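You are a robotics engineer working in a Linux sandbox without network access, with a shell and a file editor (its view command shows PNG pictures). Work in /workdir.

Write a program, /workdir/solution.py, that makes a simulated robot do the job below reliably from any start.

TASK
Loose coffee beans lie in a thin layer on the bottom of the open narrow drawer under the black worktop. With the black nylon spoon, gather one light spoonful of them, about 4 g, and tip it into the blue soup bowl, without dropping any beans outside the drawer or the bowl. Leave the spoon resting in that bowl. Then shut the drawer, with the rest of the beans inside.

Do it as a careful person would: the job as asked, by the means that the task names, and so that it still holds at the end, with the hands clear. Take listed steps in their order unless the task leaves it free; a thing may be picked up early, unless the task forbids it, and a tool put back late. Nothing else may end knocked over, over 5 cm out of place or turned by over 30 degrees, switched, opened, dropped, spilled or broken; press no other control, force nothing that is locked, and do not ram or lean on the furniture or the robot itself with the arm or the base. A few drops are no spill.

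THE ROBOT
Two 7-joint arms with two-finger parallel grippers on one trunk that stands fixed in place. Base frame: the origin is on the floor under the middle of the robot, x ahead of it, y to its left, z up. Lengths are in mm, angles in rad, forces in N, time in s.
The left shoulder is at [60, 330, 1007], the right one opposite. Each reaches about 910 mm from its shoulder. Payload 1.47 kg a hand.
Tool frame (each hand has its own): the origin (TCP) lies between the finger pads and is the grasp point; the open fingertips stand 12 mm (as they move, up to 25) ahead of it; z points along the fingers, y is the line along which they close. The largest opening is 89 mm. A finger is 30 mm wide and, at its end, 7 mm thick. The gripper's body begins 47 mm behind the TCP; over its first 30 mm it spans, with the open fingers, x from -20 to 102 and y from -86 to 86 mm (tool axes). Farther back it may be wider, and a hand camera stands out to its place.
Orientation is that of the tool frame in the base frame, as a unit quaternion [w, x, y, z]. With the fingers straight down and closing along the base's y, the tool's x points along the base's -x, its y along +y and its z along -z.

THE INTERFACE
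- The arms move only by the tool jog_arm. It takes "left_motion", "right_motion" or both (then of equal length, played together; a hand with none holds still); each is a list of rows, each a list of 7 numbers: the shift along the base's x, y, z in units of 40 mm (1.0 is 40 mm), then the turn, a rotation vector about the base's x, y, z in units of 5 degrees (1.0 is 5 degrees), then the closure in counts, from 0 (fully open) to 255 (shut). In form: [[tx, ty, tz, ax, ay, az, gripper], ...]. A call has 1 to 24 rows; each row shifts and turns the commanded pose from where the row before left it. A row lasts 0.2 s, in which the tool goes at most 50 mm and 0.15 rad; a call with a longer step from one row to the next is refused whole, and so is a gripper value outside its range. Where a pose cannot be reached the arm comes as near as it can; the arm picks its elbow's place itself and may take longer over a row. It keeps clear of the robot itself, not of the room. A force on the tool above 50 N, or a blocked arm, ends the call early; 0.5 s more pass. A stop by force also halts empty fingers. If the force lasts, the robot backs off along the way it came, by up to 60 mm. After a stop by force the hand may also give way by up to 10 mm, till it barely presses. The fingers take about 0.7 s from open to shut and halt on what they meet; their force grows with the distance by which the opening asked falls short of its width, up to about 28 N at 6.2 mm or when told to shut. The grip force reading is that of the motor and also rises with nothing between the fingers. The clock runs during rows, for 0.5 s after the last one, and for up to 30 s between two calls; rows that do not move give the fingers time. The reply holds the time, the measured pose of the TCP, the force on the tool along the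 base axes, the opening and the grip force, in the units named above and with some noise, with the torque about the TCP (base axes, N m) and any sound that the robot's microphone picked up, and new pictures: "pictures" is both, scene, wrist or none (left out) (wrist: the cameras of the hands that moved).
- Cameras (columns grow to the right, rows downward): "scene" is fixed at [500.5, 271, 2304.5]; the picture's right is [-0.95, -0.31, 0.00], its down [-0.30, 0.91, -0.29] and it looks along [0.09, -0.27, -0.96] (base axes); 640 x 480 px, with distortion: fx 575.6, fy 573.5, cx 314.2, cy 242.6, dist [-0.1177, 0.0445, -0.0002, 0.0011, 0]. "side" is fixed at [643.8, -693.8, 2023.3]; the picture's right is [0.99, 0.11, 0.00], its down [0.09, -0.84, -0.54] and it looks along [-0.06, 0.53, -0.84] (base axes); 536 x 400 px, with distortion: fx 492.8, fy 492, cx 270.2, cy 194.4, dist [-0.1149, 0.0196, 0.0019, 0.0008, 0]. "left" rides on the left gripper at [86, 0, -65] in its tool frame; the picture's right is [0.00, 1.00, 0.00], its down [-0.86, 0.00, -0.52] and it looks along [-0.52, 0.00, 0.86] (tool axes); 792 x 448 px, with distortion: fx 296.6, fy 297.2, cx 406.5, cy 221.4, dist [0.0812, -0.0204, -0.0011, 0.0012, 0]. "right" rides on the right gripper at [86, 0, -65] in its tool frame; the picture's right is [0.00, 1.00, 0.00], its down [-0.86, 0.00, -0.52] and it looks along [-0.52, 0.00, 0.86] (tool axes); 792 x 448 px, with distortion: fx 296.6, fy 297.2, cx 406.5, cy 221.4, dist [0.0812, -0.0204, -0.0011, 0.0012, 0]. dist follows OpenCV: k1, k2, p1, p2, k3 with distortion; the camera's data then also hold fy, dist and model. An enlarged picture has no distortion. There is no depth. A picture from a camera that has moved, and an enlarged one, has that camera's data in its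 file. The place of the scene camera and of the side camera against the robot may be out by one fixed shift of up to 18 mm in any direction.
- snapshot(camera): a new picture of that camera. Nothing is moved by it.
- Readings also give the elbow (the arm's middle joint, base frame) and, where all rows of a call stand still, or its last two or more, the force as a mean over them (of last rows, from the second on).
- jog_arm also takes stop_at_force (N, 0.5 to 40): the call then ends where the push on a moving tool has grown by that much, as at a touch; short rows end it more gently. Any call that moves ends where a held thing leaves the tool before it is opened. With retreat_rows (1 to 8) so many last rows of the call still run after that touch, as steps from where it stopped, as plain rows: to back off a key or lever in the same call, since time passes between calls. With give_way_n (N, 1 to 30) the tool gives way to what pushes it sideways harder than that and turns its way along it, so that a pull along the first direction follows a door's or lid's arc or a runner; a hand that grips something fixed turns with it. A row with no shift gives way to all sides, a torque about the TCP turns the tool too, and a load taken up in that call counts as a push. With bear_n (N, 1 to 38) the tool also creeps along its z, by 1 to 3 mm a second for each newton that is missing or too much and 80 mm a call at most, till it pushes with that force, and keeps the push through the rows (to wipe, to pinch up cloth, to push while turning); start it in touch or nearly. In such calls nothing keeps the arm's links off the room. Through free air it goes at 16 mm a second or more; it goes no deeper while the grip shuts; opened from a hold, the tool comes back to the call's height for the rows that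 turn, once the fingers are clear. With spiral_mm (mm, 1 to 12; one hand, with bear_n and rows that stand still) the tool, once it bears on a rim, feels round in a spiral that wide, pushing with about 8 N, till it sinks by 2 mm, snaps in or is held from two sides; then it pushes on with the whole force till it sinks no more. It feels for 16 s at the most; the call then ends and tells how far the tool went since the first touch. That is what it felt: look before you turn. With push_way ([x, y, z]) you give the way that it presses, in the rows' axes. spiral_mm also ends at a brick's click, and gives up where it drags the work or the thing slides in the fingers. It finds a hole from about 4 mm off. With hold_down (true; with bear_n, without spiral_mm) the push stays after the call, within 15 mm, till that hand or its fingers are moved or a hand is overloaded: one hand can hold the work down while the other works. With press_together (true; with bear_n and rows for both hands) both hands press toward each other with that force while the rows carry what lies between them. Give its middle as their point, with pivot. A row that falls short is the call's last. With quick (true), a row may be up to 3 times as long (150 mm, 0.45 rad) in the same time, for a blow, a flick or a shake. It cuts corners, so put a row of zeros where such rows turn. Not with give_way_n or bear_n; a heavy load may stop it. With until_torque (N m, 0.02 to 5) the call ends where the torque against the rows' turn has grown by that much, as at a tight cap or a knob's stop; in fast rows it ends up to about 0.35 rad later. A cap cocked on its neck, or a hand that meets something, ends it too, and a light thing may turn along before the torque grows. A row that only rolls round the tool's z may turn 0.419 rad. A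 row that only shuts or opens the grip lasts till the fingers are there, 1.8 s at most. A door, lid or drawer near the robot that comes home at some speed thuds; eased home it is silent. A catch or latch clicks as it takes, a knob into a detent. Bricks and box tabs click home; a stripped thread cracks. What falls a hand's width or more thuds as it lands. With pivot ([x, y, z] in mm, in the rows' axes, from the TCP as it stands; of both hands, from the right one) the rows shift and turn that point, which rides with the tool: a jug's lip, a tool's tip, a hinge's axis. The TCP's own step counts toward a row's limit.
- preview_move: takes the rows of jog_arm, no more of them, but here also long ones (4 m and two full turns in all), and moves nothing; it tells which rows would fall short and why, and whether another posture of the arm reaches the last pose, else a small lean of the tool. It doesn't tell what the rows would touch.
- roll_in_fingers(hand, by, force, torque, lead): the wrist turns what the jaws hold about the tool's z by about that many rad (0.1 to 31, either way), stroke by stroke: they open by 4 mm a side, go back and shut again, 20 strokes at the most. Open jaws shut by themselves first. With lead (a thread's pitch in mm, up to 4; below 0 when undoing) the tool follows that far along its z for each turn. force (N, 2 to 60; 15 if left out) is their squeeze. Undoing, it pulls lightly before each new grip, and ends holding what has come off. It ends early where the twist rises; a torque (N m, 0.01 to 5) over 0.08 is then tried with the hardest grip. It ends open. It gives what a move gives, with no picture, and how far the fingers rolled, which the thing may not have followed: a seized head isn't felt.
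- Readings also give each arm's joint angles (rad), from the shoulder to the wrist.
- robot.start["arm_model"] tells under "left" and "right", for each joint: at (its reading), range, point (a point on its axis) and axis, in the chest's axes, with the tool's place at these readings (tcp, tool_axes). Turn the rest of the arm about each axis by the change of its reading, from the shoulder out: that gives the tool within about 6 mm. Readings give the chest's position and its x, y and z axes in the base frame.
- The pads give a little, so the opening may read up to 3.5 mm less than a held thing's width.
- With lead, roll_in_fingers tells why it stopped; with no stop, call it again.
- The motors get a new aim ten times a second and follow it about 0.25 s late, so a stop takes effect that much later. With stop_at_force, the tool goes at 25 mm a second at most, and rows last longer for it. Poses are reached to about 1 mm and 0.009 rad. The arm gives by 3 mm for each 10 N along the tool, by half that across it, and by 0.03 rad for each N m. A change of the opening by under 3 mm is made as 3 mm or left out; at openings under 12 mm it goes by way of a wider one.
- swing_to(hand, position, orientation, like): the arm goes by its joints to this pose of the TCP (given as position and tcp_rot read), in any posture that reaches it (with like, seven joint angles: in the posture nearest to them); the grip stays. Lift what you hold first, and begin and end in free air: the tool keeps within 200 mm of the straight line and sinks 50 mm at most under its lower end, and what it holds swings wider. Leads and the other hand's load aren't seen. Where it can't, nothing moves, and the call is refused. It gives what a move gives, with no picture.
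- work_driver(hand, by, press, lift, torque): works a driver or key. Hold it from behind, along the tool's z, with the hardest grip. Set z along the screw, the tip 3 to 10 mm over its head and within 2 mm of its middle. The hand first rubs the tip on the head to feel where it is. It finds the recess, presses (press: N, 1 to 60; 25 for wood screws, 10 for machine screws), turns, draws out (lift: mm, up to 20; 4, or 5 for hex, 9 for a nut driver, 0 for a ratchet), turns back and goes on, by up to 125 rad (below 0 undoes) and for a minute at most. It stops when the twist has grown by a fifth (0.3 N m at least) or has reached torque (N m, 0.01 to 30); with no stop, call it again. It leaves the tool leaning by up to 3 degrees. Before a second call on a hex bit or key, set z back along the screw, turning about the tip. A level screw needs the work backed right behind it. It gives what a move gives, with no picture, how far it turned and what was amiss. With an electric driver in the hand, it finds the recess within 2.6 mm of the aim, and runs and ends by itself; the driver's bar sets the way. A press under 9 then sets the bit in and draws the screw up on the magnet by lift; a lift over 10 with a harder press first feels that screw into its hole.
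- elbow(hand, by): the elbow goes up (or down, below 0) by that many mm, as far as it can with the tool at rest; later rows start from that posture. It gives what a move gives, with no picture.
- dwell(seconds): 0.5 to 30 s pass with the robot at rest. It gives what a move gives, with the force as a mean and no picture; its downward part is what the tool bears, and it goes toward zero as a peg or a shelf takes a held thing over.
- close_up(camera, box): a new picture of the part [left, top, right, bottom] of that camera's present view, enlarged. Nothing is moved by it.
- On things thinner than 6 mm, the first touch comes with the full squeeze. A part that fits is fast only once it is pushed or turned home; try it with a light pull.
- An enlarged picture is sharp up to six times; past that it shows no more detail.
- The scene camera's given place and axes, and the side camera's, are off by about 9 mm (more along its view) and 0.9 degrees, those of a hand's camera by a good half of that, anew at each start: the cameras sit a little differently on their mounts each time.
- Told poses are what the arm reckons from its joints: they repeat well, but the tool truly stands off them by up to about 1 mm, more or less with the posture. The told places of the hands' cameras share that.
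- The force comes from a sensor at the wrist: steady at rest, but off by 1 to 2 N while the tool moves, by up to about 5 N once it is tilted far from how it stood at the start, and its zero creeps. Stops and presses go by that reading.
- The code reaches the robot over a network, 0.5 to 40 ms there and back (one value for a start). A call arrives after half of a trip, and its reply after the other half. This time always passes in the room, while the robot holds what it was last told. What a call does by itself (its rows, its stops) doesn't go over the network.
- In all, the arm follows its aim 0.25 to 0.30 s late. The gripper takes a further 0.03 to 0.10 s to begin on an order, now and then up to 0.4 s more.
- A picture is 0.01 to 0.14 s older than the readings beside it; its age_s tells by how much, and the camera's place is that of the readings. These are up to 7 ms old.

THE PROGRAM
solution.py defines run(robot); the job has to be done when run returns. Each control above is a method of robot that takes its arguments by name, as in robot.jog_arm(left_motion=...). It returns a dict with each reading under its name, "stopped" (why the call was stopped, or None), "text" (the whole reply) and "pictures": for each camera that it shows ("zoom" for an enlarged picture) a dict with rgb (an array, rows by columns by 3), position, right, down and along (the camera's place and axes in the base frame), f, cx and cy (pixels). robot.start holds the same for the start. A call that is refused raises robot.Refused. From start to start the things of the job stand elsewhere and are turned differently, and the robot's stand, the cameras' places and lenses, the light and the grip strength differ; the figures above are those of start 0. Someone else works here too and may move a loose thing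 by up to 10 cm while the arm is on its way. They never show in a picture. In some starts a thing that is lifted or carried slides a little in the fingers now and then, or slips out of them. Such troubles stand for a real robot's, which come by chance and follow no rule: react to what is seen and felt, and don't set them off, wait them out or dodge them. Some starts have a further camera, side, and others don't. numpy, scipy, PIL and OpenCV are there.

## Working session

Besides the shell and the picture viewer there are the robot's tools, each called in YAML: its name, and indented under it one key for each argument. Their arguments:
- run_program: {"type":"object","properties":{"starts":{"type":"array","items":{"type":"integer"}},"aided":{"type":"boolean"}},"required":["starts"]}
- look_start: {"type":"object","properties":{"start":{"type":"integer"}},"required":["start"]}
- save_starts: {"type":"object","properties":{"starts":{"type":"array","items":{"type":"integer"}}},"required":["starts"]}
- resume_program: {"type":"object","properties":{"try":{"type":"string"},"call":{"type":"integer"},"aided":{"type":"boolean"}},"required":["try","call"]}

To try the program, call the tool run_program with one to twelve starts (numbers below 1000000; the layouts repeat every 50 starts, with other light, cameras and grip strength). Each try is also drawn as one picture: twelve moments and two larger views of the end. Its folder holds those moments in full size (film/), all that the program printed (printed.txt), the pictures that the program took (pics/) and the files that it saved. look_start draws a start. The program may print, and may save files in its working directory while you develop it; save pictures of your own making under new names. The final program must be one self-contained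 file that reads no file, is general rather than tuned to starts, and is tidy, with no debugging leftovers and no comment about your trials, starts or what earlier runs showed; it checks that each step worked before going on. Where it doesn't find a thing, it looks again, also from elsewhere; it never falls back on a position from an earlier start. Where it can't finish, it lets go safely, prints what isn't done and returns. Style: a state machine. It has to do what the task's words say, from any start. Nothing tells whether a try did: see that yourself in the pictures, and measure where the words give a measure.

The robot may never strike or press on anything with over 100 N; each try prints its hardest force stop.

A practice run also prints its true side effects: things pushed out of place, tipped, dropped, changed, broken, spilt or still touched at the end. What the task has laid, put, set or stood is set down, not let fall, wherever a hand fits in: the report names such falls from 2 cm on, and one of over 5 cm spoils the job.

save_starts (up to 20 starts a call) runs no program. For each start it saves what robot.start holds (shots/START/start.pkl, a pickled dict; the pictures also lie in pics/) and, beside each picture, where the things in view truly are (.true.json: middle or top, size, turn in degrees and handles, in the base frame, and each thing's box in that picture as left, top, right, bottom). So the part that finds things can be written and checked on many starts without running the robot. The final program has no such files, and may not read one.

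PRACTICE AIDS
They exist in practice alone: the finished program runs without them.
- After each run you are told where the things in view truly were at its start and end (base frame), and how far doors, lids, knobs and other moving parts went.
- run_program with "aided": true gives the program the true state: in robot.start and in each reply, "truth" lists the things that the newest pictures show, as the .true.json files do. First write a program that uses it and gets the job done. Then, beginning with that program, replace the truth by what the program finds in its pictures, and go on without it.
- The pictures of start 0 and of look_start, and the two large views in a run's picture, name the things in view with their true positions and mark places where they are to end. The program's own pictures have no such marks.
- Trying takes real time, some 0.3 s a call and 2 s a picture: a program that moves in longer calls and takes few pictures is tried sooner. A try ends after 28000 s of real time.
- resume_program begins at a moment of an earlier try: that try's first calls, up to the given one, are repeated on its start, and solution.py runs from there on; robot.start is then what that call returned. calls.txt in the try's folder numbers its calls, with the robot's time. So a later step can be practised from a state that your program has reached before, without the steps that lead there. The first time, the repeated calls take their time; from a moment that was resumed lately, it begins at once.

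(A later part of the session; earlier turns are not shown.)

```bash
cd /workdir && cat src/e_things.py dev/x1.py dev/build.py dev/lg.sh
```

```text
def find_bowl(view, kitchen):
    """The middle of the bowl's rim, or None."""
    cell = 4.0
    points = kitchen(grid(np.arange(-100, 500, cell), np.arange(-260, 600, cell), [BOWL_RIM_Z]))
    red, green, blue = np.moveaxis(cv2.GaussianBlur(view.rgb, (0, 0), 1.0) + 10, 2, 0)
    blueness = np.clip(np.log(blue / red), 0, 0.45) * np.clip((green / red - 1.0) / 0.08, 0, 1)
    blueness = (blueness * np.clip((blue - red) / 20, 0, 1)).astype(np.float32)
    values, seen = view.sample(blueness, points)
    radius = np.linalg.norm(grid(np.arange(-27, 28), np.arange(-27, 28), [0]), axis=2) * cell - BOWL_RADIUS
    inner, outer = (radius > -26) & (radius < -4), (radius > 6) & (radius < 26)
    score, _ = best_match(values * seen, lambda yaw: inner / inner.sum() - 0.7 * outer / outer.sum(), [0])
    if score.max() < 0.08:
        return None
    middle = points[peak(score)]
    angles = np.radians(np.arange(0, 360, 4))
    outward = np.column_stack([np.cos(angles), np.sin(angles), 0 * angles])
    for reach in (16.0, 8.0):
        offsets = -find_edges(view, blueness, middle + BOWL_RADIUS * outward, -outward, reach, 0.02)
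        lower_wall_shows = outward @ (view.camera.p - middle) > BOWL_RADIUS + 0.45 * (view.camera.p[2] - BOWL_RIM_Z)
        found = np.isfinite(offsets) & ~lower_wall_shows
        if found.sum() < 40:
            return None
        fit = least_squares(lambda v: outward[found, :2] @ v[:2] + v[2] - offsets[found], np.zeros(3), loss="cauchy")
        middle = middle + [fit.x[0], fit.x[1], 0]
    return middle if (np.abs(fit.fun) < 2.0).sum() >= 36 and abs(fit.x[2]) < 6 else None


def spoon_outline(spacing):
    """Points on the outline of the dish, which has sixteen sides, and of the handle, with their normals."""
    angles = np.linspace(-np.pi, np.pi, 17)
    corners = DISH_MIDDLE + np.column_stack([DISH_LENGTH * np.cos(angles), DISH_WIDTH * np.sin(angles), 0 * angles]) / 2
    shares, which = np.modf(np.linspace(0.1, 15.9, int(190 / spacing)))
    sides = np.diff(corners, axis=0)[which.astype(int)]
    dish = corners[which.astype(int)] + shares[:, None] * sides
    xs = -np.arange(DISH_LENGTH + 4, SPOON_LENGTH - 1, spacing)
    flanks = [np.column_stack([xs, side * handle_width(-xs) / 2, 0 * xs]) for side in (1, -1)]
    end = grid([-SPOON_LENGTH], np.arange(-6, 6.1, spacing / 2), [0])
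    handle_normals = np.repeat([Y, -Y, -X], [len(xs), len(xs), len(end)], axis=0)
    return (dish, unit(np.cross(sides, Z))), (np.vstack(flanks + [end]), handle_normals)


def handle_width(from_tip):
    return np.interp(from_tip, [DISH_LENGTH, SPOON_LENGTH], [8.0, 16.5])


def edge_field(light, seen):
    """Edges as two channels that hold twice their angle, each of strength 1 at most."""
    gx, gy = np.gradient(light)
    strength = gx * gx + gy * gy
    scale = seen / (strength + max(np.median(strength[seen]), 1e-6))
    return np.dstack([(gx * gx - gy * gy) * scale, 2 * gx * gy * scale]).astype(np.float32)


def doubled(normals):
    return np.stack([normals[..., 0] ** 2 - normals[..., 1] ** 2, 2 * normals[..., 0] * normals[..., 1]], -1)


def spot_spoon(view, kitchen, height, area):
    """The likeliest poses of a spoon that lies flat at this height, with its middle in the area."""
    cell, margin = 2.0, 54
    (near, far), (right, left) = np.array(area) + [-cell * margin, cell * margin]
    points = grid(np.arange(near, far, cell), np.arange(right, left, cell), [height])
    light, seen = view.sample(cv2.GaussianBlur(view.brightness(), (0, 0), 0.8), kitchen(points))
    if not seen.any():
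        return []
    features = np.dstack([edge_field(light, seen), busyness(view, kitchen(points))])
    outline = spoon_outline(cell)

    def template(yaw):
        kernel = np.zeros((2 * margin + 1, 2 * margin + 1, 3))
        place = Pose.at([0, 0, 0], yaw) @ Pose(X * SPOON_LENGTH / 2)
        for part, normals in outline:
            i, j = np.rint(place(part) / cell).astype(int).T[:2] + margin
            np.add.at(kernel[..., :2], (i, j), doubled(normals @ place.r.T) / (2 * len(part)))
        i, j = np.rint(place(grid(np.arange(-194, -8, cell), [0], [0])) / cell).astype(int).T[:2] + margin
        kernel[i, j, 2] = -0.5 / len(i)
        return kernel

    score, yaws = (m[margin:-margin, margin:-margin] for m in best_match(features, template, range(0, 360, 3)))
    poses = []
    for _ in range(3):
        i, j = peak(score)
        poses.append(kitchen @ Pose.at(points[i + margin, j + margin], yaws[i, j]) @ Pose(X * SPOON_LENGTH / 2))
        score[max(i - 10, 0):i + 11, max(j - 10, 0):j + 11] = -9
    return poses


def busyness(view, points):
    """From 0 where the picture is as grey and dim as the spoon to 1 where it is coloured or white."""
    rgb, seen = view.sample(cv2.GaussianBlur(view.rgb, (0, 0), 1.0), points)
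    tint = np.log(rgb + 12)
    tint -= np.median(tint[seen], 0)
    return (np.clip((np.ptp(tint, axis=2) - 0.15) / 0.2, 0, 1) * seen).astype(np.float32)


class Fit(NamedTuple):
    """A pose of the spoon and how well the picture's edges agree with it, from 0 to 1."""

    pose: Pose
    whole: float = 0.0      # for the worse of its dish and handle
    visible: float = 0.0    # for the part that is in view


def fit_spoon(view, rough, moves, steps=(1.0, 0.25)):
    """Refines the spoon's pose along three moves, each a function from an amount to a pose."""
    outline = spoon_outline(2.5)
    sizes = np.array([[len(part)] for part, _ in outline])
    distance = np.linalg.norm(rough(-X * DISH_LENGTH) - view.camera.p)
    around = view.sample(view.free, rough(grid(np.arange(-220, 21, 4), np.arange(-44, 45, 4), [0])))[1]
    if around.mean() < 0.25:
        return Fit(rough)
    near = np.zeros(view.free.shape, np.uint8)
    corners = view.pixels(rough(grid([-250, 50], [-70, 70], [0]).reshape(-1, 3)))
    cv2.fillConvexPoly(near, cv2.convexHull(corners.astype(np.int32)), 1)
    best = Fit(rough)
    for step in steps:
        blur = max(0.8, max(0.5, 0.7 * step) * view.focal[0] / distance)
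        light = cv2.GaussianBlur(view.brightness(), (0, 0), blur)
        edges = np.dstack([edge_field(light, view.free * near > 0), view.free])
        options = [[move(step * k) for k in range(-5, 6)] for move in moves]
        trials = [best.pose @ a @ b @ c for a, b, c in itertools.product(*options)]
        places = np.array([trial.p for trial in trials])[:, None]
        spins = np.array([trial.r.T for trial in trials])
        agreement, seen = np.zeros((2, 2, len(trials)))
        for k, (part, normals) in enumerate(outline):
            where = view.pixels(part @ spins + places)
            along = unit(view.pixels((part + np.cross(Z, normals)) @ spins + places) - where + 1e-9)
            values = cv2.remap(edges, where.astype(np.float32), None, cv2.INTER_LINEAR)
            agreement[k], seen[k] = (values[..., :2] * doubled(along * [1, -1])).sum((1, 2)), values[..., 2].sum(1)
        whole = (agreement / np.maximum(seen, 0.7 * sizes)).min(0)
        visible = agreement.sum(0) / np.maximum(seen.sum(0), 0.35 * sizes.sum())
        choice = visible.argmax()
        best = Fit(trials[choice], whole[choice], visible[choice])
    return best


def turned_about(point, axis, degrees):
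    return Pose(point) @ Pose(r=turn(axis, degrees)) @ Pose(-point)


LYING_MOVES = (lambda k: Pose(1.5 * k * X), lambda k: Pose(1.5 * k * Y),
               lambda k: turned_about(-X * SPOON_LENGTH / 2, Z, 0.8 * k))
HELD_MOVES = (lambda k: Pose(1.5 * k * X), lambda k: turned_about(-X * PEN_FROM_TIP, Y, 0.8 * k),
              lambda k: turned_about(-X * PEN_FROM_TIP, Z, 0.5 * k))


def fit_held_spoon(view, expected, loaded):
    """The pose of the spoon in the fingers. A slide is believed only where it is plain, and so is a
    tilt while beans hide the tip."""
    steps = (0.6, 0.2) if loaded else (1.0, 0.25)
    tilted = fit_spoon(view, expected, (lambda k: Pose(0.3 * k * Y),) + HELD_MOVES[1:], steps)
    slid = max((fit_spoon(view, expected, HELD_MOVES, steps) for steps in ((1.5, 0.4), (3.0, 1.0, 0.25))),
               key=lambda fit: fit.visible)
    if slid.visible > max(tilted.visible + 0.17, 0.5):
        return slid.pose
    return tilted.pose if tilted.visible > 0.55 and not loaded else expected


def find_spoon(view, kitchen, height, area):
    """The best fit of a lying spoon in this view."""
    fits = [fit_spoon(view, rough, LYING_MOVES) for rough in spot_spoon(view, kitchen, height, area)]
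    return max(fits, key=lambda fit: fit.whole, default=Fit(kitchen))


def bean_areas(view, spoon):
    """The areas (square mm) that beans cover in the heap on the held spoon, and on its dish alone.

    Beans are redder than the dish and the worktop, and less yellow than wood."""
    cell = 0.5
    rgb = cv2.GaussianBlur(view.rgb, (0, 0), 1.0) + 6
    grey = np.median(view.sample(rgb, spoon(grid(range(-68, -48), range(-10, 11), [0])))[0], (0, 1))
    points = grid(np.arange(-70, 34, cell), np.arange(-42, 42, cell), [0])
    tint, seen = view.sample(np.log(rgb / grey), spoon(points))
    red, green, blue = np.moveaxis(tint, 2, 0)
    beans = cv2.GaussianBlur(np.clip(red - green, -0.02, 0.2) * (green - blue < 0.2) * seen, (0, 0), 1.2) > 0.075
    dish = np.linalg.norm((points - DISH_MIDDLE) / [DISH_LENGTH, DISH_WIDTH, 1], axis=2) < 0.44
    heap = (np.linalg.norm(points + 8 * X, axis=2) < 42) & (points[..., 0] > -30)
    return (beans & (dish | heap)).sum() * cell ** 2, (beans & dish).sum() * cell ** 2


def heap_grams(area):
    return WANTED_GRAMS * (area / WANTED_AREA) ** 1.5


_lay=Job.lay_spoon
def lay_spoon(self):
    back=self.carried
    self.carry(self.at_bowl(0,1010)); self.carry(self.at_bowl(0,1060,6)@Pose(85*Y))
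    v=self.hand.look(); c=v.pixels(self.room.bowl+grid([-1,1],[-1,1],[-.7]).reshape(-1,3)*52)
    self.hand.look([*np.clip(c.min(0),0,[792,448]),*np.clip(c.max(0),0,[792,448])])
    for name in ('scene',):
        if name in self.robot.start['pictures']:
            c=View(self.robot.start['pictures'][name]).pixels(self.room.bowl-35*Z)
            try: cv2.imwrite('bowl_%s.png'%name,np.array(self.robot.close_up(camera=name,box=[int(x) for x in (c[0]-48,c[1]-36,c[0]+48,c[1]+36)])['pictures']['zoom']['rgb'],np.uint8)[...,::-1])
            except Exception as e: log(e)
    self.carry(self.at_bowl(0,1010)); self.carry(back)
    return _lay(self)
Job.lay_spoon=lay_spoon
"""build.py                      final
   build.py exp.py|-             dev
   build.py exp.py|- RUN PIC STATE   dev, resuming just before picture PIC of RUN in that state"""
import sys,glob,pickle,re,base64,os
src=''.join(open(f).read() for f in sorted(glob.glob('/workdir/src/[a-z]_*.py')))
if len(sys.argv)>1:
    keys=[pickle.load(open(f'/workdir/shots/{i}/start.pkl','rb'))['left_position'] for i in range(20)]
    tail=open('/workdir/dev/tail.py').read()
    exp=open(sys.argv[1]).read() if sys.argv[1]!='-' else ''
    resume=None
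    if len(sys.argv)>2:
        R,n=sys.argv[2],int(sys.argv[3])
        d=pickle.load(open(glob.glob(f'{R}/{n:02d}_*.pkl')[0],'rb')); d.pop('truth')
        st=pickle.load(open(f'/workdir/shots/{int(R.split("start")[-1])%50}/start.pkl','rb'))
        for p in st['pictures'].values(): p.pop('rgb')
        st.pop('truth',None)
        if 'call' not in d:
            pics=[int(l.split()[0]) for l in open(R+'/calls.txt') if 'snapshot' in l or 'close_up' in l]
            d['call']=pics[n-1+len(pics)-len(glob.glob(R+'/[0-9]*.pkl'))]-1
            m=[float(x) for x in re.findall(r'-?\d+\.\d*',[l for l in open(R+'/log.txt') if 'mount' in l][0])]
            from scipy.spatial.transform import Rotation
            d['mount']=(m[:3],Rotation.from_rotvec(m[3:],degrees=True).as_matrix()); d['drawer_x']=-370.
        d['start']=st; d['state']=sys.argv[4]; resume=base64.b64encode(pickle.dumps(d)); print('resume at call',d['call'])
    src+=f'\nRESUME={resume}\nLAYOUT_KEYS={keys}\n'+tail.replace('#EXPERIMENT',exp)
    names=sorted(set(re.findall(r'(?:return|else|state =|visits =) self\.(\w+)\b(?![(.])',src))&set(re.findall(r'def (\w+)\(self',src))-{'carried'})
    src=src.replace('in STATES:',f'in {names}:')
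open('/workdir/solution.py','w').write(src); compile(src,'s','exec'); print(len(src.splitlines()),'lines')
exec(src,{})
#!/bin/bash
# compact log
for R in "$@"; do echo "== $R"; sed -e 's/stopped in row \([0-9]*\) (left hand): the force on the tool changed.*got/touch/' -e '/^  pic /d' -e '/bowl None/d' -e 's/ wall=.*//' -e 's/in hand: //' $R/log.txt | sed -n '/STATE find_spoon/,$p' | tr -d '\n' | sed 's/STATE /\n/g' | tr -s ' ' | cut -c1-${W:-260}; echo; done
```

```bash
cd /workdir && cat src/a_geometry.py src/b_view.py src/c_drawer.py src/d_calib.py dev/tail.py dev/ed.py
```

```text
"""Spoon about 4 g of coffee beans from the open drawer into the blue bowl, leave the
spoon in the bowl and shut the drawer.

The left hand does the work and its camera does the measuring. Lengths are in mm and
angles in degrees, except for joint angles.
"""
import itertools
from collections import Counter
from typing import NamedTuple

import cv2
import numpy as np
from scipy.optimize import least_squares
from scipy.spatial.transform import Rotation

WANTED_GRAMS = 4.0
WANTED_AREA = 1430.0        # square mm that a heap of this weight covers, as the hand's camera sees it

# The kitchen's frame has its origin on the floor under the worktop's front edge, on
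# the drawer's middle line; x points into the cabinet and y to the left.
WORKTOP_Z = 915.0
DRAWER_HALF_WIDTH = 97.0
DRAWER_WALL_Z = 827.0
DRAWER_FLOOR_Z = 735.0
BEANS_Z = 745.0
PANEL_DEPTH = 32.0          # from the drawer's inner front to the face of its panel
USUAL_OPENING = 370.0        # of the drawer's inner front from the edge, where the search for the edge begins
PANEL_SHUT_X = 18.0

BOWL_RADIUS = 79.5
BOWL_RIM_Z = WORKTOP_Z + 56.0
BOWL_BOTTOM_Z = WORKTOP_Z + 6.0

# The spoon's frame has its origin at the dish's tip, level with the rim; x points from
# the handle towards the tip.
SPOON_LENGTH = 200.0
SPOON_HEIGHT = 8.0
DISH_LENGTH = 75.0
DISH_WIDTH = 50.0
DISH_MIDDLE = np.array([-DISH_LENGTH / 2, 0.0, 0.0])
PEN_FROM_TIP = 138.0        # where the fingers hold the handle for scooping

CAMERA_PLACE = np.array([86.0, 0.0, -65.0])
CAMERA_AXES = np.array([[0, 1, 0], [-0.8558, 0, -0.5173], [-0.5173, 0, 0.8558]])
FINGER_CORNER = np.array([-15.0, 0.0, 25.0])    # of the shut fingertips, away from the camera
FINGERTIP_GAP = 0.6
FULL_OPENING = 89.0
X, Y, Z = np.eye(3)


class Trouble(Exception):
    """A step that cannot be finished."""


class SpoonLost(Exception):
    """The spoon has left the fingers."""


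def unit(v):
    v = np.asarray(v, float)
    return v / np.linalg.norm(v, axis=-1, keepdims=True)


def turn(axis, degrees):
    return cv2.Rodrigues(np.radians(degrees) * np.asarray(axis, float))[0]


def heading(v):
    return float(np.degrees(np.arctan2(v[1], v[0])))


def wrap(degrees):
    return (degrees + 180.0) % 360.0 - 180.0


def grid(xs, ys, zs):
    """All points with these coordinates, as an array [x, y, z, 3] without unit axes."""
    return np.stack(np.meshgrid(xs, ys, zs, indexing="ij"), -1).astype(float).squeeze()


class Pose:
    """A rigid frame; pose @ other chains frames and pose(points) carries points out of it."""

    def __init__(self, p=(0, 0, 0), r=np.eye(3)):
        self.p = np.array(p, float)
        self.r = np.array(r, float)

    @classmethod
    def at(cls, p, yaw, pitch=0.0, roll=0.0):
        return cls(p, turn(Z, yaw) @ turn(Y, pitch) @ turn(X, roll))

    @property
    def yaw(self):
        return heading(self.r[:, 0])

    def __matmul__(self, other):
        return Pose(self(other.p), self.r @ other.r)

    def __call__(self, points):
        return np.asarray(points, float) @ self.r.T + self.p

    def inverse(self):
        return Pose(-self.p @ self.r, self.r.T)

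    def shifted(self, by):
        return Pose(self.p + by, self.r)

    def step_to(self, other):
        """The shift and the rotation vector (rad) that lead to the other pose."""
        return other.p - self.p, Rotation.from_matrix(other.r @ self.r.T).as_rotvec()

    def towards(self, other, share):
        shift, spin = self.step_to(other)
        return Pose(self.p + share * shift, Rotation.from_rotvec(share * spin).as_matrix() @ self.r)


class View:
    """A picture with its camera. With a tool pose and opening, the fingers are masked."""

    def __init__(self, picture, tool=None, opening=0.0):
        self.rgb = np.asarray(picture["rgb"], np.float32)
        axes = np.array([picture["right"], picture["down"], picture["along"]], float)
        self.camera = Pose(picture["position"], Rotation.from_matrix(axes.T).as_matrix())
        self.focal = np.array([picture["f"], picture.get("fy", picture["f"])])
        self.middle = np.array([picture["cx"], picture["cy"]])
        self.dist = np.array(picture.get("dist", np.zeros(5)), float)
        self.tool = tool
        self.free = np.ones(self.rgb.shape[:2], np.float32)
        if tool is not None:
            for side in (-1, 1):
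                tip = grid([-19, 19], side * (opening / 2 + np.array([-4, 12])), [28 - opening / 7])
                root = grid([-22, 22], side * (opening / 2 + np.array([-12, 48])), [-52])
                corners = self.pixels(tool(np.vstack([tip, root]).reshape(-1, 3)))
                cv2.fillConvexPoly(self.free, cv2.convexHull(corners.astype(np.int32)), 0)

    def pixels(self, points):
        local = self.camera.inverse()(points)
        flat = np.clip(local[..., :2] / np.maximum(local[..., 2:], 1.0), -1.6, 1.6)
        x, y = flat[..., 0], flat[..., 1]
        k1, k2, p1, p2, k3 = self.dist
        r2 = x * x + y * y
        radial = 1 + r2 * (k1 + r2 * (k2 + r2 * k3))
        bent = np.stack([x * radial + 2 * p1 * x * y + p2 * (r2 + 2 * x * x),
                         y * radial + 2 * p2 * x * y + p1 * (r2 + 2 * y * y)], -1)
        return bent * self.focal + self.middle

    def sample(self, image, points):
        """The image's values at a 2-D array of points, and which of these are in view."""
        where = self.pixels(points).astype(np.float32)
        values = cv2.remap(image, where, None, cv2.INTER_LINEAR, borderMode=cv2.BORDER_REPLICATE)
        return values, cv2.remap(self.free, where, None, cv2.INTER_LINEAR) > 0.99

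    def brightness(self):
        return np.log(self.rgb.mean(2) + 12.0)


def best_match(features, template, yaws):
    """Slides the template, turned by each yaw, over the features [x, y, channel].

    Returns the best score for each place and the yaw that gives it."""
    best = np.full(features.shape[:2], -np.inf, np.float32)
    best_yaw = np.zeros_like(best)
    for yaw in yaws:
        kernel = template(yaw).astype(np.float32)
        pad = kernel.shape[0] // 2
        padded = cv2.copyMakeBorder(features, pad, pad, pad, pad, cv2.BORDER_CONSTANT)
        score = cv2.matchTemplate(padded, kernel, cv2.TM_CCORR)
        best_yaw[score > best] = yaw
        best = np.maximum(best, score)
    return best, best_yaw


def peak(score):
    return np.unravel_index(np.argmax(score), score.shape)


def find_edges(view, image, points, normals, reach, least):
    """Where the image rises most steeply along each normal, as offsets; NaN for no edge."""
    offsets = np.linspace(-reach, reach, 81)
    values, seen = view.sample(image, points[:, None] + offsets[:, None] * np.reshape(normals, (-1, 1, 3)))
    values = cv2.GaussianBlur(values, (0, 1), 40 * 1.2 / reach)
    slope = np.gradient(values, offsets, axis=1) * seen
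    steepest = slope.argmax(1)
    inside = cv2.erode(seen.astype(np.uint8), np.ones((1, 7)), borderValue=0)[np.arange(len(seen)), steepest]
    return np.where((inside > 0) & (slope.max(1) > least), offsets[steepest], np.nan)


def robust_line(xs, ys):
    """Value at 0, slope and the number of points within 2 mm, of the line through most points."""
    xs, ys = xs[np.isfinite(ys)], ys[np.isfinite(ys)]
    if len(xs) < 6:
        return 0.0, 0.0, 0
    i, j = np.triu_indices(len(xs), 2)
    slopes = (ys[j] - ys[i]) / (xs[j] - xs[i])
    misses = np.abs(ys - ys[i, None] - slopes[:, None] * (xs - xs[i, None]))
    near = misses[np.minimum(misses, 2.0).sum(1).argmin()] < 2.0
    slope, value = np.polyfit(xs[near], ys[near], 1)
    return value, slope, int(near.sum())


def spot_drawer(view):
    """A rough frame at the drawer's inner front: a dark strip with wood on three sides."""
    cell = 8.0
    points = grid(np.arange(-150, 1000, cell), np.arange(-700, 700, cell), [DRAWER_WALL_Z - 15])
    rgb, seen = view.sample(cv2.GaussianBlur(view.rgb, (0, 0), 1.2), points)
    red, green, blue = np.moveaxis(rgb + 4, 2, 0)
    dark = np.clip((60 - green) / 25, 0, 1)
    wood = np.clip((red / blue - 1.35) / 0.4, 0, 1) * (1 - dark)
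    features = (np.dstack([dark, wood]) * seen[..., None]).astype(np.float32)
    cells = grid(np.arange(-45, 46) * cell, np.arange(-45, 46) * cell, [0])

    def template(yaw):
        along, across = np.moveaxis(cells @ turn(Z, yaw), 2, 0)[:2]
        across = np.abs(across)
        inside = (along > 25) & (along < 330) & (across < 72)
        walls = (along > 0) & (along < 310) & (across > 92) & (across < 120)
        front = (along > -36) & (along < -4) & (across < 110)
        rim = 0.4 * walls / walls.sum() + 0.2 * front / front.sum()
        return np.dstack([0.4 * inside / inside.sum() - 0.5 * rim, rim - 0.4 * inside / inside.sum()])

    score, yaws = best_match(features, template, np.arange(-90, 91, 3))
    at = peak(score)
    return Pose.at(points[at] * [1, 1, 0], yaws[at]), float(score[at])


def measure_drawer(view, rough):
    """The exact frame at the drawer's inner front, or None."""
    light = view.brightness()
    frame = rough
    for reach in (40.0, 14.0):
        xs = np.arange(30.0, 320.0, 8.0)
        sides = []
        for side in (1, -1):
            line = frame(grid(xs, [side * DRAWER_HALF_WIDTH], [BEANS_Z]))
            sides.append(robust_line(xs, side * find_edges(view, light, line, side * frame.r[:, 1], reach, 0.04)))
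        ys = np.arange(-80.0, 81.0, 5.0)
        line = frame(grid([0], ys, [BEANS_Z]))
        front = robust_line(ys, -find_edges(view, light, line, -frame.r[:, 0], reach, 0.03))
        (left, left_slope, left_count), (right, right_slope, right_count) = sides
        if min(left_count, right_count, front[2]) < 10 or abs(left - right) > 30:
            return None
        frame = frame @ Pose.at([front[0], (left + right) / 2, 0], np.degrees((left_slope + right_slope) / 2))
    return frame


def measure_worktop(views, drawer):
    """The kitchen's frame, from the worktop's edge in views from above it, or None."""
    ys = np.arange(160.0, 760.0, 10.0)
    found = []
    for view in views:
        line = drawer(grid([USUAL_OPENING], ys, [WORKTOP_Z]))
        offsets = -find_edges(view, view.brightness(), line, -drawer.r[:, 0], 40.0, 0.08)
        value, slope, count = robust_line(ys, offsets)
        if count >= 8 and abs(slope) < 0.03:
            found.append(value + slope * ys[np.abs(offsets - value - slope * ys) < 2].mean())
    return drawer @ Pose(X * (USUAL_OPENING + np.median(found))) if found else None


def worktop_matches(first, second, kitchen):
    """Pairs of rays, in each camera's own axes, that meet the same speckles of the worktop."""
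    cell, half, reach = 1.25, 20, 13
    points = kitchen(grid(np.arange(10, 480, cell), np.arange(-140, 800, cell), [WORKTOP_Z]))
    images, usable = [], True
    for view in (first, second):
        light = view.brightness()
        image, seen = view.sample(light, points)
        images.append(image - cv2.GaussianBlur(image, (0, 0), 5))
        usable &= seen & (image < np.median(image[seen]) + 0.7 if seen.any() else False)
    usable = cv2.blur(usable.astype(np.float32), (2 * half + 1,) * 2) > 0.98
    wide = half + reach
    pairs = []
    for i, j in itertools.product(*(range(wide, size - wide, 24) for size in usable.shape)):
        if not usable[i, j]:
            continue
        score = cv2.matchTemplate(images[1][i - wide:i + wide + 1, j - wide:j + wide + 1],
                                  images[0][i - half:i + half + 1, j - half:j + half + 1], cv2.TM_CCOEFF_NORMED)
        a, b = peak(score)
        if score[a, b] > 0.55 and 0 < a < 2 * reach and 0 < b < 2 * reach:
            shift = [a - reach + summit(score[a - 1:a + 2, b]), b - reach + summit(score[a, b - 1:b + 2]), 0]
            pairs.append([first.camera.inverse()(points[i, j]),
                          second.camera.inverse()(points[i, j] + cell * kitchen.r @ shift)])
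    return np.reshape(pairs, (-1, 2, 3))


def summit(three):
    low, middle, high = three
    return 0.5 * (high - low) / max(2 * middle - low - high, 1e-9)


def calibrate(views, kitchen):
    """How the hand's camera truly sits on its mount, so that these views of the worktop agree."""
    matches = [(a, b, worktop_matches(a, b, kitchen)) for a, b in itertools.combinations(views, 2)]

    def mount(values):
        return Pose(values[:3], turn(values[3:], 1.0))

    def on_worktop(camera, rays):
        rays = rays @ camera.r.T
        return camera.p[:2] + rays[:, :2] * (WORKTOP_Z - camera.p[2]) / rays[:, 2:]

    def misfit(values):
        gaps = [on_worktop(a.camera @ mount(values), rays[:, 0]) - on_worktop(b.camera @ mount(values), rays[:, 1])
                for a, b, rays in matches]
        return np.concatenate([0.3 * np.vstack(gaps).ravel(), values[:3] / 8, values[3:] / 0.8])

    return mount(least_squares(misfit, np.zeros(6), loss="soft_l1", f_scale=0.3).x)




# ================= development only =================
import pickle, time, traceback
np.set_printoptions(precision=1, suppress=True, linewidth=170)
LOG = []
DEV = dict(n=0, job=None, tag='')
def log(*a):
    LOG.append(' '.join(str(x) for x in a)); open('log.txt', 'a').write(LOG[-1] + '\n')
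def _layout(start):
    key = np.array(start['left_position'])
    return int(np.argmin([np.linalg.norm(key - k) for k in LAYOUT_KEYS]))
def _wrap(cls, name, after):
    f = getattr(cls, name) if cls else globals()[name]
    def g(*a, **k):
        r = f(*a, **k); after(r, *a, **k); return r
    g.__name__ = name
    if cls: setattr(cls, name, g)
    else: globals()[name] = g
def _save(view, hand, box=None):
    DEV['n'] += 1; j = DEV['job']; name = '%02d_%s' % (DEV['n'], DEV['tag'])
    pp = lambda p: None if p is None else (p.p, p.r)
    cv2.imwrite(name + '.png', view.rgb[..., ::-1].astype(np.uint8))
    pickle.dump(dict(camera=pp(view.camera), focal=view.focal, middle=view.middle, dist=view.dist, tool=pp(view.tool), opening=hand.opening,
                     call=DEV['moved'], mount=pp(hand.mount), drawer_x=j.room and j.room.drawer_x, note=DEV.get('note'), held=pp(j.held), spoon=pp(j.spoon), kitchen=pp(j.room and j.room.kitchen), bowl=j.room and j.room.bowl, truth=DEV.get('truth')), open(name + '.pkl', 'wb'))
    sp = [t for t in DEV.get('truth') or [] if 'spoon' in t['name']]
    log('  pic', name, *[(t['centre'], t['yaw'] + 90, t['tilt'], t['foot_top_z']) for t in sp])
def _state(name):
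    f = getattr(Job, name)
    def g(self, *a):
        DEV['tag'] = name; log('STATE', name, 't=%.0f' % self.hand.reading['t'], 'wall=%.0f' % (time.time() - DEV['t0'])); return f(self, *a)
    g.__name__ = name; setattr(Job, name, g)
def _followed(r, hand, poses, **k):
    t = hand.reading.get('text', '')
    extra = [l for l in t.split('\n') if 'sound' in l or 'heard' in l]
    if r or extra: log('  follow:', r, extra, 'err', hand.pose.p - poses[-1].p, 'F', hand.read('contact_force'), 'open', hand.opening)
def _dish(r, job, *a, **k):
    e = job.planner.pen.held @ job.held.inverse()
    log('  in hand: slide %.1f tip z %.1f y %.1f' % (e.p[0], e.p[2], e.p[1]), 'open', job.hand.opening, 'area %d %d' % r, 'g %.1f' % heap_grams(r[0]), 'stroke %.0f' % job.stroke, 'pen', job.planner.pen.from_tip)
_wrap(Hand, 'look', _save)
_wrap(Hand, 'follow', _followed)
_wrap(Hand, 'can_follow', lambda r, *a: r or log('  preview short'))
_wrap(Hand, 'shut_gently', lambda r, h: log('  shut', h.opening, h.read('contact_force'), 'corner z %.1f' % h.pose(FINGER_CORNER)[2]))
_wrap(Job, 'look_at_dish', _dish)
_wrap(Planner, 'best_shift', lambda g, *a: log('  shift', g and ((g.from_tip, g.lean, g.reverse, g.skew) if isinstance(g, Grip) else ('rake', round(g.angle), int(g.pivot[0])))))
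_wrap(None, 'fit_spoon', lambda r, v, rough, moves, *a, **k: log('  fit %.2f %.2f' % tuple(r[1:]), r[0].p, '%.1f' % r[0].yaw) if r[1] > 0.45 and moves is LYING_MOVES or moves is LYING_MOVES and DEV['tag'] != 'find_spoon' else moves is LYING_MOVES or log('  %.2f' % r[2]))
_wrap(None, 'find_bowl', lambda r, *a: log('  bowl', r))
_wrap(None, 'calibrate', lambda r, *a: log('  mount', r.p, np.degrees(Rotation.from_matrix(r.r).as_rotvec()).round(2).tolist()))
Job.MOST_VISITS = 7
#EXPERIMENT
for _n in STATES:
    if hasattr(Job, _n): _state(_n)
class Spy:
    def __init__(s, r): s.r = r
    def __getattr__(s, n):
        f = getattr(s.r, n)
        if n in ('start', 'Refused'): return f
        def g(**k):
            DEV['calls'] += 1; rep = f(**k)
            if n in ('snapshot', 'close_up'): DEV['truth'] = rep.get('truth')
            elif n != 'preview_move': DEV['moved'] = DEV['calls']
            return rep
        return g
def run(robot):
    robot = Spy(robot); DEV.update(calls=0, moved=0, t0=time.time())
    if RESUME:
        import base64
        d = pickle.loads(base64.b64decode(RESUME)); DEV['layout'] = _layout(d['start'])
        robot.start = {**d['start'], **robot.start, 'pictures': d['start']['pictures']}
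        DEV['job'] = job = Job(robot); P = lambda x: x and Pose(*x)
        job.room = Room(P(d['kitchen']), d['drawer_x']); job.room.bowl = d['bowl']; job.planner = Planner(job.arm, job.room)
        job.held, job.spoon, job.hand.mount = P(d['held']), P(d['spoon']), P(d['mount'])
        job.hand.order_opening(0 if job.held else d['opening']); job.park = getattr(job, d['state']); DEV['calls'] = DEV['moved'] = d['call']
    else:
        DEV['job'] = job = Job(robot); DEV['layout'] = _layout(robot.start)
    try: job.run()
    except Exception: print(traceback.format_exc()[-400:])
    print(' '.join(l.split()[1] for l in LOG if l.startswith('STATE'))[0 if RESUME else 44:].replace('_spoon', '').replace('look_again find', 'L').replace('go_to_', '').replace(' judge_heap', '').replace('bowl tip lay check shut_drawer ease_home', 'END')[:200], 't=%.0f wall=%.0f' % (job.hand.reading['t'], time.time() - DEV['t0']))
import re
def sub(f,a,b,n=1):
    s=open(f).read(); assert a in s,(f,a); open(f,'w').write(s.replace(a,b) if n==0 else s.replace(a,b,n))
```

run_program:
  starts: [107,109,110,111]

```text
start 107: the program ran to its end; ended at 220 s after 107 calls; force stops 0; side effects: none; picture: runs/022_start107/film.png
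truly, at the start (base frame, mm): nylon spoon middle [795.0, 319.0, 919.0], turned -177.0 degrees; narrow cabinet drawer middle [385.0, -178.0, 767.0], slid to 420.0 (shut 0.0, open 430.0); soup bowl middle [780.0, -180.0, 943.0], turned -30.0 degrees
truly, at the end (base frame, mm): nylon spoon middle [741.0, -152.0, 964.0], turned -128.0 degrees; narrow cabinet drawer middle [805.0, -182.0, 767.0], slid to -0.0 (shut 0.0, open 430.0); soup bowl middle [780.0, -180.0, 943.0], turned -30.0 degrees; front left burner knob middle [537.0, -519.0, 842.0], turned to 0.0 degrees (shut 0.0, open 200.0); sign slider middle [557.0, 234.0, 599.0], slid to -0.0 (shut 0.0, open 88.0)
truly, parts that move: narrow cabinet drawer slides from 0 (shut) to 430 (open) mm: 420 at the start, -0 to 420 on the way, -0 at the end; dishwasher cycle button slides from 0 (shut) to 2 (open) mm: -0 at the start, -0 to -0 on the way, -0 at the end; dishwasher dry button slides from 0 (shut) to 2 (open) mm: -0 at the start, -0 to -0 on the way, -0 at the end; dishwasher start button slides from 0 (shut) to 2 (open) mm: -0 at the start, -0 to -0 on the way, -0 at the end; foil box lid turns from 0 (shut) to 130 (open) degrees: 58 at the start, 58 to 58 on the way, 58 at the end; sign slider slides from 0 (shut) to 88 (open) mm: -0 at the start, -0 to -0 on the way, -0 at the end; front left burner knob turns from 0 (shut) to 200 (open) degrees: 0 at the start, 0 to 0 on the way, 0 at the end; back left burner knob turns from 0 (shut) to 200 (open) degrees: 0 at the start, 0 to 0 on the way, 0 at the end
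 shift L take drawer scoop shed shed END t=220 wall=797

start 109: the program ran to its end; ended at 165 s after 82 calls; force stops 0; side effects: none; picture: runs/022_start109/film.png
truly, at the start (base frame, mm): nylon spoon middle [722.0, 113.0, 919.0], turned -56.0 degrees; narrow cabinet drawer middle [402.0, -204.0, 767.0], slid to 420.0 (shut 0.0, open 430.0); soup bowl middle [700.0, -124.0, 943.0], turned -88.0 degrees
truly, at the end (base frame, mm): nylon spoon middle [660.0, -92.0, 963.0], turned -132.0 degrees; narrow cabinet drawer middle [820.0, -247.0, 767.0], slid to -0.0 (shut 0.0, open 430.0); soup bowl middle [696.0, -125.0, 943.0], turned -95.0 degrees; dishwasher start button middle [598.0, -12.0, 805.0], slid to -0.0 (shut 0.0, open 2.0); dishwasher dry button middle [601.0, 22.0, 805.0], slid to -0.0 (shut 0.0, open 2.0); dishwasher cycle button middle [604.0, 51.0, 812.0], slid to -0.0 (shut 0.0, open 2.0); front left burner knob middle [522.0, -557.0, 842.0], turned to 0.0 degrees (shut 0.0, open 200.0); sign slider middle [613.0, 191.0, 599.0], slid to -0.0 (shut 0.0, open 88.0)
truly, parts that move: narrow cabinet drawer slides from 0 (shut) to 430 (open) mm: 420 at the start, -0 to 420 on the way, -0 at the end; dishwasher cycle button slides from 0 (shut) to 2 (open) mm: -0 at the start, -0 to -0 on the way, -0 at the end; dishwasher dry button slides from 0 (shut) to 2 (open) mm: -0 at the start, -0 to -0 on the way, -0 at the end; dishwasher start button slides from 0 (shut) to 2 (open) mm: -0 at the start, -0 to -0 on the way, -0 at the end; front left burner knob turns from 0 (shut) to 200 (open) degrees: 0 at the start, 0 to 0 on the way, 0 at the end; sign slider slides from 0 (shut) to 88 (open) mm: -0 at the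 start, -0 to -0 on the way, -0 at the end; back left burner knob turns from 0 (shut) to 200 (open) degrees: 0 at the start, 0 to 0 on the way, 0 at the end; narrow cabinet door turns from 0 (shut) to 100 (open) degrees: 0 at the start, 0 to 0 on the way, 0 at the end
 take drawer scoop shed END t=165 wall=688

start 110: the program ran to its end; ended at 169 s after 81 calls; force stops 0; side effects: none; picture: runs/022_start110/film.png
truly, at the start (base frame, mm): nylon spoon middle [758.0, 251.0, 919.0], turned -162.0 degrees; narrow cabinet drawer middle [387.0, -221.0, 767.0], slid to 420.0 (shut 0.0, open 430.0); soup bowl middle [649.0, -282.0, 943.0], turned 2.0 degrees; dishwasher cycle button middle [582.0, 40.0, 812.0], slid to -0.0 (shut 0.0, open 2.0); dishwasher dry button middle [579.0, 10.0, 805.0], slid to -0.0 (shut 0.0, open 2.0); dishwasher start button middle [577.0, -24.0, 805.0], slid to -0.0 (shut 0.0, open 2.0)
truly, at the end (base frame, mm): nylon spoon middle [615.0, -248.0, 964.0], turned -134.0 degrees; narrow cabinet drawer middle [806.0, -252.0, 767.0], slid to -0.0 (shut 0.0, open 430.0); soup bowl middle [649.0, -282.0, 943.0], turned 2.0 degrees; dishwasher start button middle [577.0, -24.0, 805.0], slid to -0.0 (shut 0.0, open 2.0); dishwasher dry button middle [579.0, 10.0, 805.0], slid to -0.0 (shut 0.0, open 2.0); front left burner knob middle [517.0, -571.0, 842.0], turned to 0.0 degrees (shut 0.0, open 200.0); sign slider middle [586.0, 180.0, 599.0], slid to -0.0 (shut 0.0, open 88.0)
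truly, parts that move: narrow cabinet drawer slides from 0 (shut) to 430 (open) mm: 420 at the start, -0 to 420 on the way, -0 at the end; dishwasher cycle button slides from 0 (shut) to 2 (open) mm: -0 at the start, -0 to -0 on the way, -0 at the end; dishwasher dry button slides from 0 (shut) to 2 (open) mm: -0 at the start, -0 to -0 on the way, -0 at the end; dishwasher start button slides from 0 (shut) to 2 (open) mm: -0 at the start, -0 to -0 on the way, -0 at the end; front left burner knob turns from 0 (shut) to 200 (open) degrees: 0 at the start, 0 to 0 on the way, 0 at the end; sign slider slides from 0 (shut) to 88 (open) mm: -0 at the start, -0 to -0 on the way, -0 at the end; back left burner knob turns from 0 (shut) to 200 (open) degrees: 0 at the start, 0 to 0 on the way, 0 at the end; narrow cabinet door turns from 0 (shut) to 100 (open) degrees: 0 at the start, 0 to 0 on the way, 0 at the end
 take drawer scoop shed END t=169 wall=669

start 111: the program ran to its end; ended at 179 s after 85 calls; force stops 0; side effects: none; picture: runs/022_start111/film.png
truly, at the start (base frame, mm): nylon spoon middle [688.0, 131.0, 919.0], turned -173.0 degrees; narrow cabinet drawer middle [419.0, -128.0, 767.0], slid to 420.0 (shut 0.0, open 430.0); soup bowl middle [715.0, -181.0, 943.0], turned -163.0 degrees
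truly, at the end (base frame, mm): nylon spoon middle [677.0, -153.0, 964.0], turned -132.0 degrees; narrow cabinet drawer middle [839.0, -118.0, 767.0], slid to -0.0 (shut 0.0, open 430.0); soup bowl middle [715.0, -181.0, 943.0], turned -163.0 degrees; dishwasher start button middle [589.0, 87.0, 805.0], slid to -0.0 (shut 0.0, open 2.0); dishwasher dry button middle [588.0, 121.0, 805.0], slid to -0.0 (shut 0.0, open 2.0); dishwasher cycle button middle [587.0, 151.0, 812.0], slid to -0.0 (shut 0.0, open 2.0); front left burner knob middle [583.0, -464.0, 842.0], turned to 0.0 degrees (shut 0.0, open 200.0); sign slider middle [578.0, 290.0, 599.0], slid to -0.0 (shut 0.0, open 88.0)
truly, parts that move: narrow cabinet drawer slides from 0 (shut) to 430 (open) mm: 420 at the start, -0 to 420 on the way, -0 at the end; dishwasher start button slides from 0 (shut) to 2 (open) mm: -0 at the start, -0 to -0 on the way, -0 at the end; dishwasher dry button slides from 0 (shut) to 2 (open) mm: -0 at the start, -0 to -0 on the way, -0 at the end; dishwasher cycle button slides from 0 (shut) to 2 (open) mm: -0 at the start, -0 to -0 on the way, -0 at the end; front left burner knob turns from 0 (shut) to 200 (open) degrees: 0 at the start, 0 to 0 on the way, 0 at the end; foil box lid turns from 0 (shut) to 130 (open) degrees: 58 at the start, 58 to 58 on the way, 58 at the end; sign slider slides from 0 (shut) to 88 (open) mm: -0 at the start, -0 to -0 on the way, -0 at the end; back left burner knob turns from 0 (shut) to 200 (open) degrees: 0 at the start, 0 to 0 on the way, 0 at the end
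 take drawer scoop shed shed END t=179 wall=715
```

```bash
cd /workdir; W=230 dev/lg.sh runs/022_start107 runs/022_start109 runs/022_start110 runs/022_start111; ls runs/022_start109
```

```text
== runs/022_start107

find_spoon t=23 fit 0.79 0.88 [799.9 221.1 923. ] -86.1 fit 0.88 0.89 [799.6 220.6 923. ] -86.9
shift_spoon t=23 shift (105, 45, 0, 14) fit 0.90 0.91 [800.2 221.4 923. ] -86.5 fit 0.94 0.96 [800.8 219.9 923. ] -86.9 follow: touch [] err [-0.4 -0.2 4.5] F [ 0.8 -1.2 0.7] open 38.0 shut 10.6 [ 0.6 -1.2 -0.2] corner z 916.3
look_again t=63
find_spoon t=67 fit 0.79 0.86 [892.6 301.1 923. ] -1.7
take_spoon t=67 fit 0.67 0.80 [892.9 301.1 923. ] -1.5 fit 0.69 0.83 [893.3 299.3 923. ] -1.9 follow: touch [] err [-0.2 0.1 4.8] F [ 0.9 -2.4 2.6] open 38.0 shut 12.9 [ 0.4 -2.4 1.7] corner z 917.6 0.81 0.77 0.78 slide -0.0 tip z
go_to_drawer t=86 0.69 0.67 0.69 slide -0.0 tip z -1.9 y -0.8 open 12.9 area 0 0 g 0.0 stroke 24 pen 138.0
scoop t=100
judge_heap t=110 0.51 0.49 0.41 slide -0.0 tip z -1.9 y -0.8 open 12.9 area 2177 524 g 7.5 stroke 24 pen 138.0
shed t=114
judge_heap t=123 0.52 0.46 0.48 slide -0.0 tip z -1.9 y -0.8 open 12.9 area 1625 412 g 4.8 stroke 24 pen 138.0
shed t=127
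judge_heap t=136 0.51 0.50 0.51 slide -0.0 tip z -1.9 y -0.8 open 12.9 area 1336 409 g 3.6 stroke 24 pen 138.0
go_to_bowl t=142 bowl [ 779.3 -178.5 971. ] bowl [ 779.3 -178.5 971. ]
tip t=150 0.77 0.73 0.73 slide -0.0 tip z -1.9 y -0.8 open 12.9 area 1185 476 g 3.0 stroke 24 pen 138.0 0.73 0.73 0.74 slide -0.0 tip z 0.5 y 1.1 open 12.9 area 493 0 g 0.8 stroke 24 pen 138.0
lay_spoon t=161 preview short
check_spoon t=178 bowl [ 779.6 -178.9 971. ] fit 0.41 0.52 [ 817.7 -207.1 923.4] -36.1
shut_drawer t=182
ease_home t=206 follow: touch ['heard: thud'] err [-14.5 1.4 -0.8] F [ 0.2 -3.1 1.9] open 0.0 follow: touch [] err [-14.1 0.1 0.1] F [-0.6 -2.6 1.7] open 0.0

== runs/022_start109

find_spoon t=21 fit 0.88 0.89 [804.5 169.3 923. ] 34.3 fit 0.70 0.94 [804.4 168.8 923. ] 33.9
take_spoon t=21 fit 0.73 0.77 [804.1 168.6 923. ] 33.9 fit 0.84 0.88 [804.4 168.8 923. ] 34.3 follow: touch [] err [ 0.4 -0.1 4.1] F [-0.2 0. 0.8] open 38.1 shut 11.5 [-0.1 -0.3 0.2] corner z 916.7 0.90 0.87 0.89 slide -0.0 tip z 
go_to_drawer t=51 0.74 0.71 0.73 slide -0.0 tip z -1.4 y -1.2 open 11.5 area 0 0 g 0.0 stroke 24 pen 122.0
scoop t=64
judge_heap t=74 0.38 0.47 0.34 slide -0.0 tip z -1.4 y -1.2 open 11.5 area 2094 438 g 7.1 stroke 24 pen 122.0
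shed t=78
judge_heap t=86 0.45 0.46 0.45 slide -0.0 tip z -1.4 y -1.2 open 11.5 area 1546 411 g 4.5 stroke 24 pen 122.0
go_to_bowl t=92 bowl [ 698.9 -123.7 971. ] bowl [ 698.9 -123.7 971. ]
tip t=99 0.64 0.63 0.63 slide -0.0 tip z -1.4 y -1.2 open 11.5 area 1308 475 g 3.5 stroke 24 pen 122.0 0.71 0.74 0.74 slide -0.1 tip z 3.4 y 0.0 open 11.5 area 359 0 g 0.5 stroke 24 pen 122.0
lay_spoon t=109
check_spoon t=125 bowl [ 696.3 -124.1 971. ] fit 0.68 0.69 [ 729.6 -154.7 924.5] -42.1
shut_drawer t=128
ease_home t=152 follow: touch ['heard: thud'] err [-13.8 -1.6 -0.3] F [-0.7 -0.1 0. ] open 0.0 follow: touch [] err [-13.9 1.5 0. ] F [-1.4 0.2 0.4] open 0.0

== runs/022_start110

find_spoon t=24 fit 0.84 0.85 [788.2 155.7 923. ] -71.8 fit 0.48 0.90 [786.9 156.5 923. ] -72.6
take_spoon t=24 fit 0.86 0.88 [787.4 157. 923. ] -72.0 fit 0.90 0.92 [787.6 156.7 923. ] -72.2 follow: touch [] err [-0.2 0.4 4.1] F [-0.5 0.6 1.5] open 37.7 shut 12.7 [-0.6 0.4 0.7] corner z 915.7 0.91 0.87 0.88 slide -0.0 tip z 
go_to_drawer t=54 0.73 0.70 0.71 slide -0.0 tip z -0.5 y 0.8 open 12.7 area 57 0 g 0.0 stroke 24 pen 138.0
scoop t=66
judge_heap t=76 0.51 0.44 0.44 slide -0.0 tip z -0.5 y 0.8 open 12.7 area 1686 138 g 5.1 stroke 24 pen 138.0
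shed t=80
judge_heap t=88 0.56 0.47 0.47 slide -0.0 tip z -0.5 y 0.8 open 12.7 area 1487 164 g 4.2 stroke 24 pen 138.0
go_to_bowl t=94 bowl [ 648.2 -281. 971. ] bowl [ 648.2 -281. 971. ]
tip t=99 0.57 0.60 0.61 slide -0.0 tip z -0.5 y 0.8 open 12.7 area 1152 166 g 2.9 stroke 24 pen 138.0 0.63 0.64 0.67 slide -0.1 tip z 3.9 y -0.0 open 12.7 area 724 0 g 1.4 stroke 24 pen 138.0
lay_spoon t=110
check_spoon t=127 bowl [ 648.3 -281.3 971. ] fit 0.34 0.43 [ 682.2 -313. 923.9] -44.3
shut_drawer t=131
ease_home t=155 follow: touch ['heard: thud'] err [-13.8 2.8 -1.3] F [-1.4 0.8 0.3] open 0.0 follow: touch [] err [-14. 1.3 0.1] F [-1.8 1.2 0.5] open 0.0

== runs/022_start111

find_spoon t=21 fit 0.74 0.94 [700.3 32.6 923. ] -82.8 fit 0.65 0.93 [700.9 32.1 923. ] -83.0 fit 0.52 0.92 [700.7 32.5 923. ] -83.2
take_spoon t=21 fit 0.84 0.88 [700.6 32.6 923. ] -82.4 fit 0.90 0.94 [699.8 32.9 923. ] -82.6 follow: touch [] err [-0.3 0.7 5.2] F [0.1 0.1 0.8] open 38.1 shut 12.6 [-0.1 0. 0.2] corner z 917.2 0.89 0.79 0.79 slide -0.0 tip z -1.
go_to_drawer t=52 0.59 0.65 0.64 slide -0.0 tip z -1.9 y 0.1 open 12.6 area 0 0 g 0.0 stroke 24 pen 130.0
scoop t=62
judge_heap t=72 0.46 0.43 0.40 slide -0.0 tip z -1.9 y 0.1 open 11.8 area 1679 250 g 5.1 stroke 24 pen 130.0
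shed t=77
judge_heap t=85 0.42 0.42 0.36 slide -0.0 tip z -1.9 y 0.1 open 11.8 area 1664 245 g 5.0 stroke 24 pen 130.0
shed t=88
judge_heap t=97 0.46 0.40 0.41 slide -0.0 tip z -1.9 y 0.1 open 11.8 area 1481 251 g 4.2 stroke 24 pen 130.0
go_to_bowl t=103 bowl [ 714.5 -179.2 971. ] bowl [ 714.5 -179.2 971. ]
tip t=110 0.60 0.60 0.49 slide -0.0 tip z -1.9 y 0.1 open 11.8 area 1210 266 g 3.1 stroke 24 pen 130.0 0.70 0.59 0.42 slide -0.0 tip z -0.5 y -0.9 open 11.8 area 471 0 g 0.8 stroke 24 pen 130.0
lay_spoon t=121
check_spoon t=136 bowl [ 714.7 -180. 971. ] fit 0.39 0.45 [ 748.8 -213.6 923.3] -40.8
shut_drawer t=140
ease_home t=165 follow: touch ['heard: thud'] err [-12.5 1.1 -1. ] F [-0.3 0.1 0.3] open 0.0 follow: touch [] err [-14. -0.5 0.3] F [-0.9 0.6 0.6] open 0.0

01_find_drawer.pkl
01_find_drawer.png
02_survey.pkl
02_survey.png
03_survey.pkl
03_survey.png
04_survey.pkl
04_survey.png
05_take_spoon.pkl
05_take_spoon.png
06_take_spoon.pkl
06_take_spoon.png
07_take_spoon.pkl
07_take_spoon.png
08_go_to_drawer.pkl
08_go_to_drawer.png
09_judge_heap.pkl
09_judge_heap.png
10_judge_heap.pkl
10_judge_heap.png
11_go_to_bowl.pkl
11_go_to_bowl.png
12_tip.pkl
12_tip.png
13_tip.pkl
13_tip.png
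14_lay_spoon.pkl
14_lay_spoon.png
15_lay_spoon.pkl
15_lay_spoon.png
16_check_spoon.pkl
16_check_spoon.png
bowl_scene.png
calls.txt
film
film.png
log.txt
pics
printed.txt
solution.py
```

```bash
cd /workdir && cat dev/mont.py; f=""; for s in 107 109 110 111; do f="$f $(ls runs/022_start$s/*lay_spoon.png | tail -1)"; done; python3 dev/mont.py /tmp/m.png 2 -g0.8 -s0.8 $f
```

```text
import sys,cv2,numpy as np
out,cols=sys.argv[1],int(sys.argv[2]); args=sys.argv[3:]
g=1.0;sc=1.0
while args[0].startswith('-'):
    a=args.pop(0)
    if a[1]=='g': g=float(a[2:])
    if a[1]=='s': sc=float(a[2:])
ims=[cv2.imread(f) for f in args]
ims=[cv2.resize(i,None,fx=sc,fy=sc,interpolation=cv2.INTER_AREA if sc<1 else cv2.INTER_CUBIC) for i in ims]
h=max(i.shape[0] for i in ims);w=max(i.shape[1] for i in ims)
W=np.zeros((h*((len(ims)+cols-1)//cols),w*cols,3),np.uint8)
for k,(i,f) in enumerate(zip(ims,args)):
    i=(255*(i/255.)**g).astype(np.uint8).copy()
    cv2.putText(i,'/'.join(f.split('/')[-2:])[-34:],(4,14),0,0.45,(0,255,255),1)
    W[k//cols*h:k//cols*h+i.shape[0],k%cols*w:k%cols*w+i.shape[1]]=i
cv2.imwrite(out,W)
```

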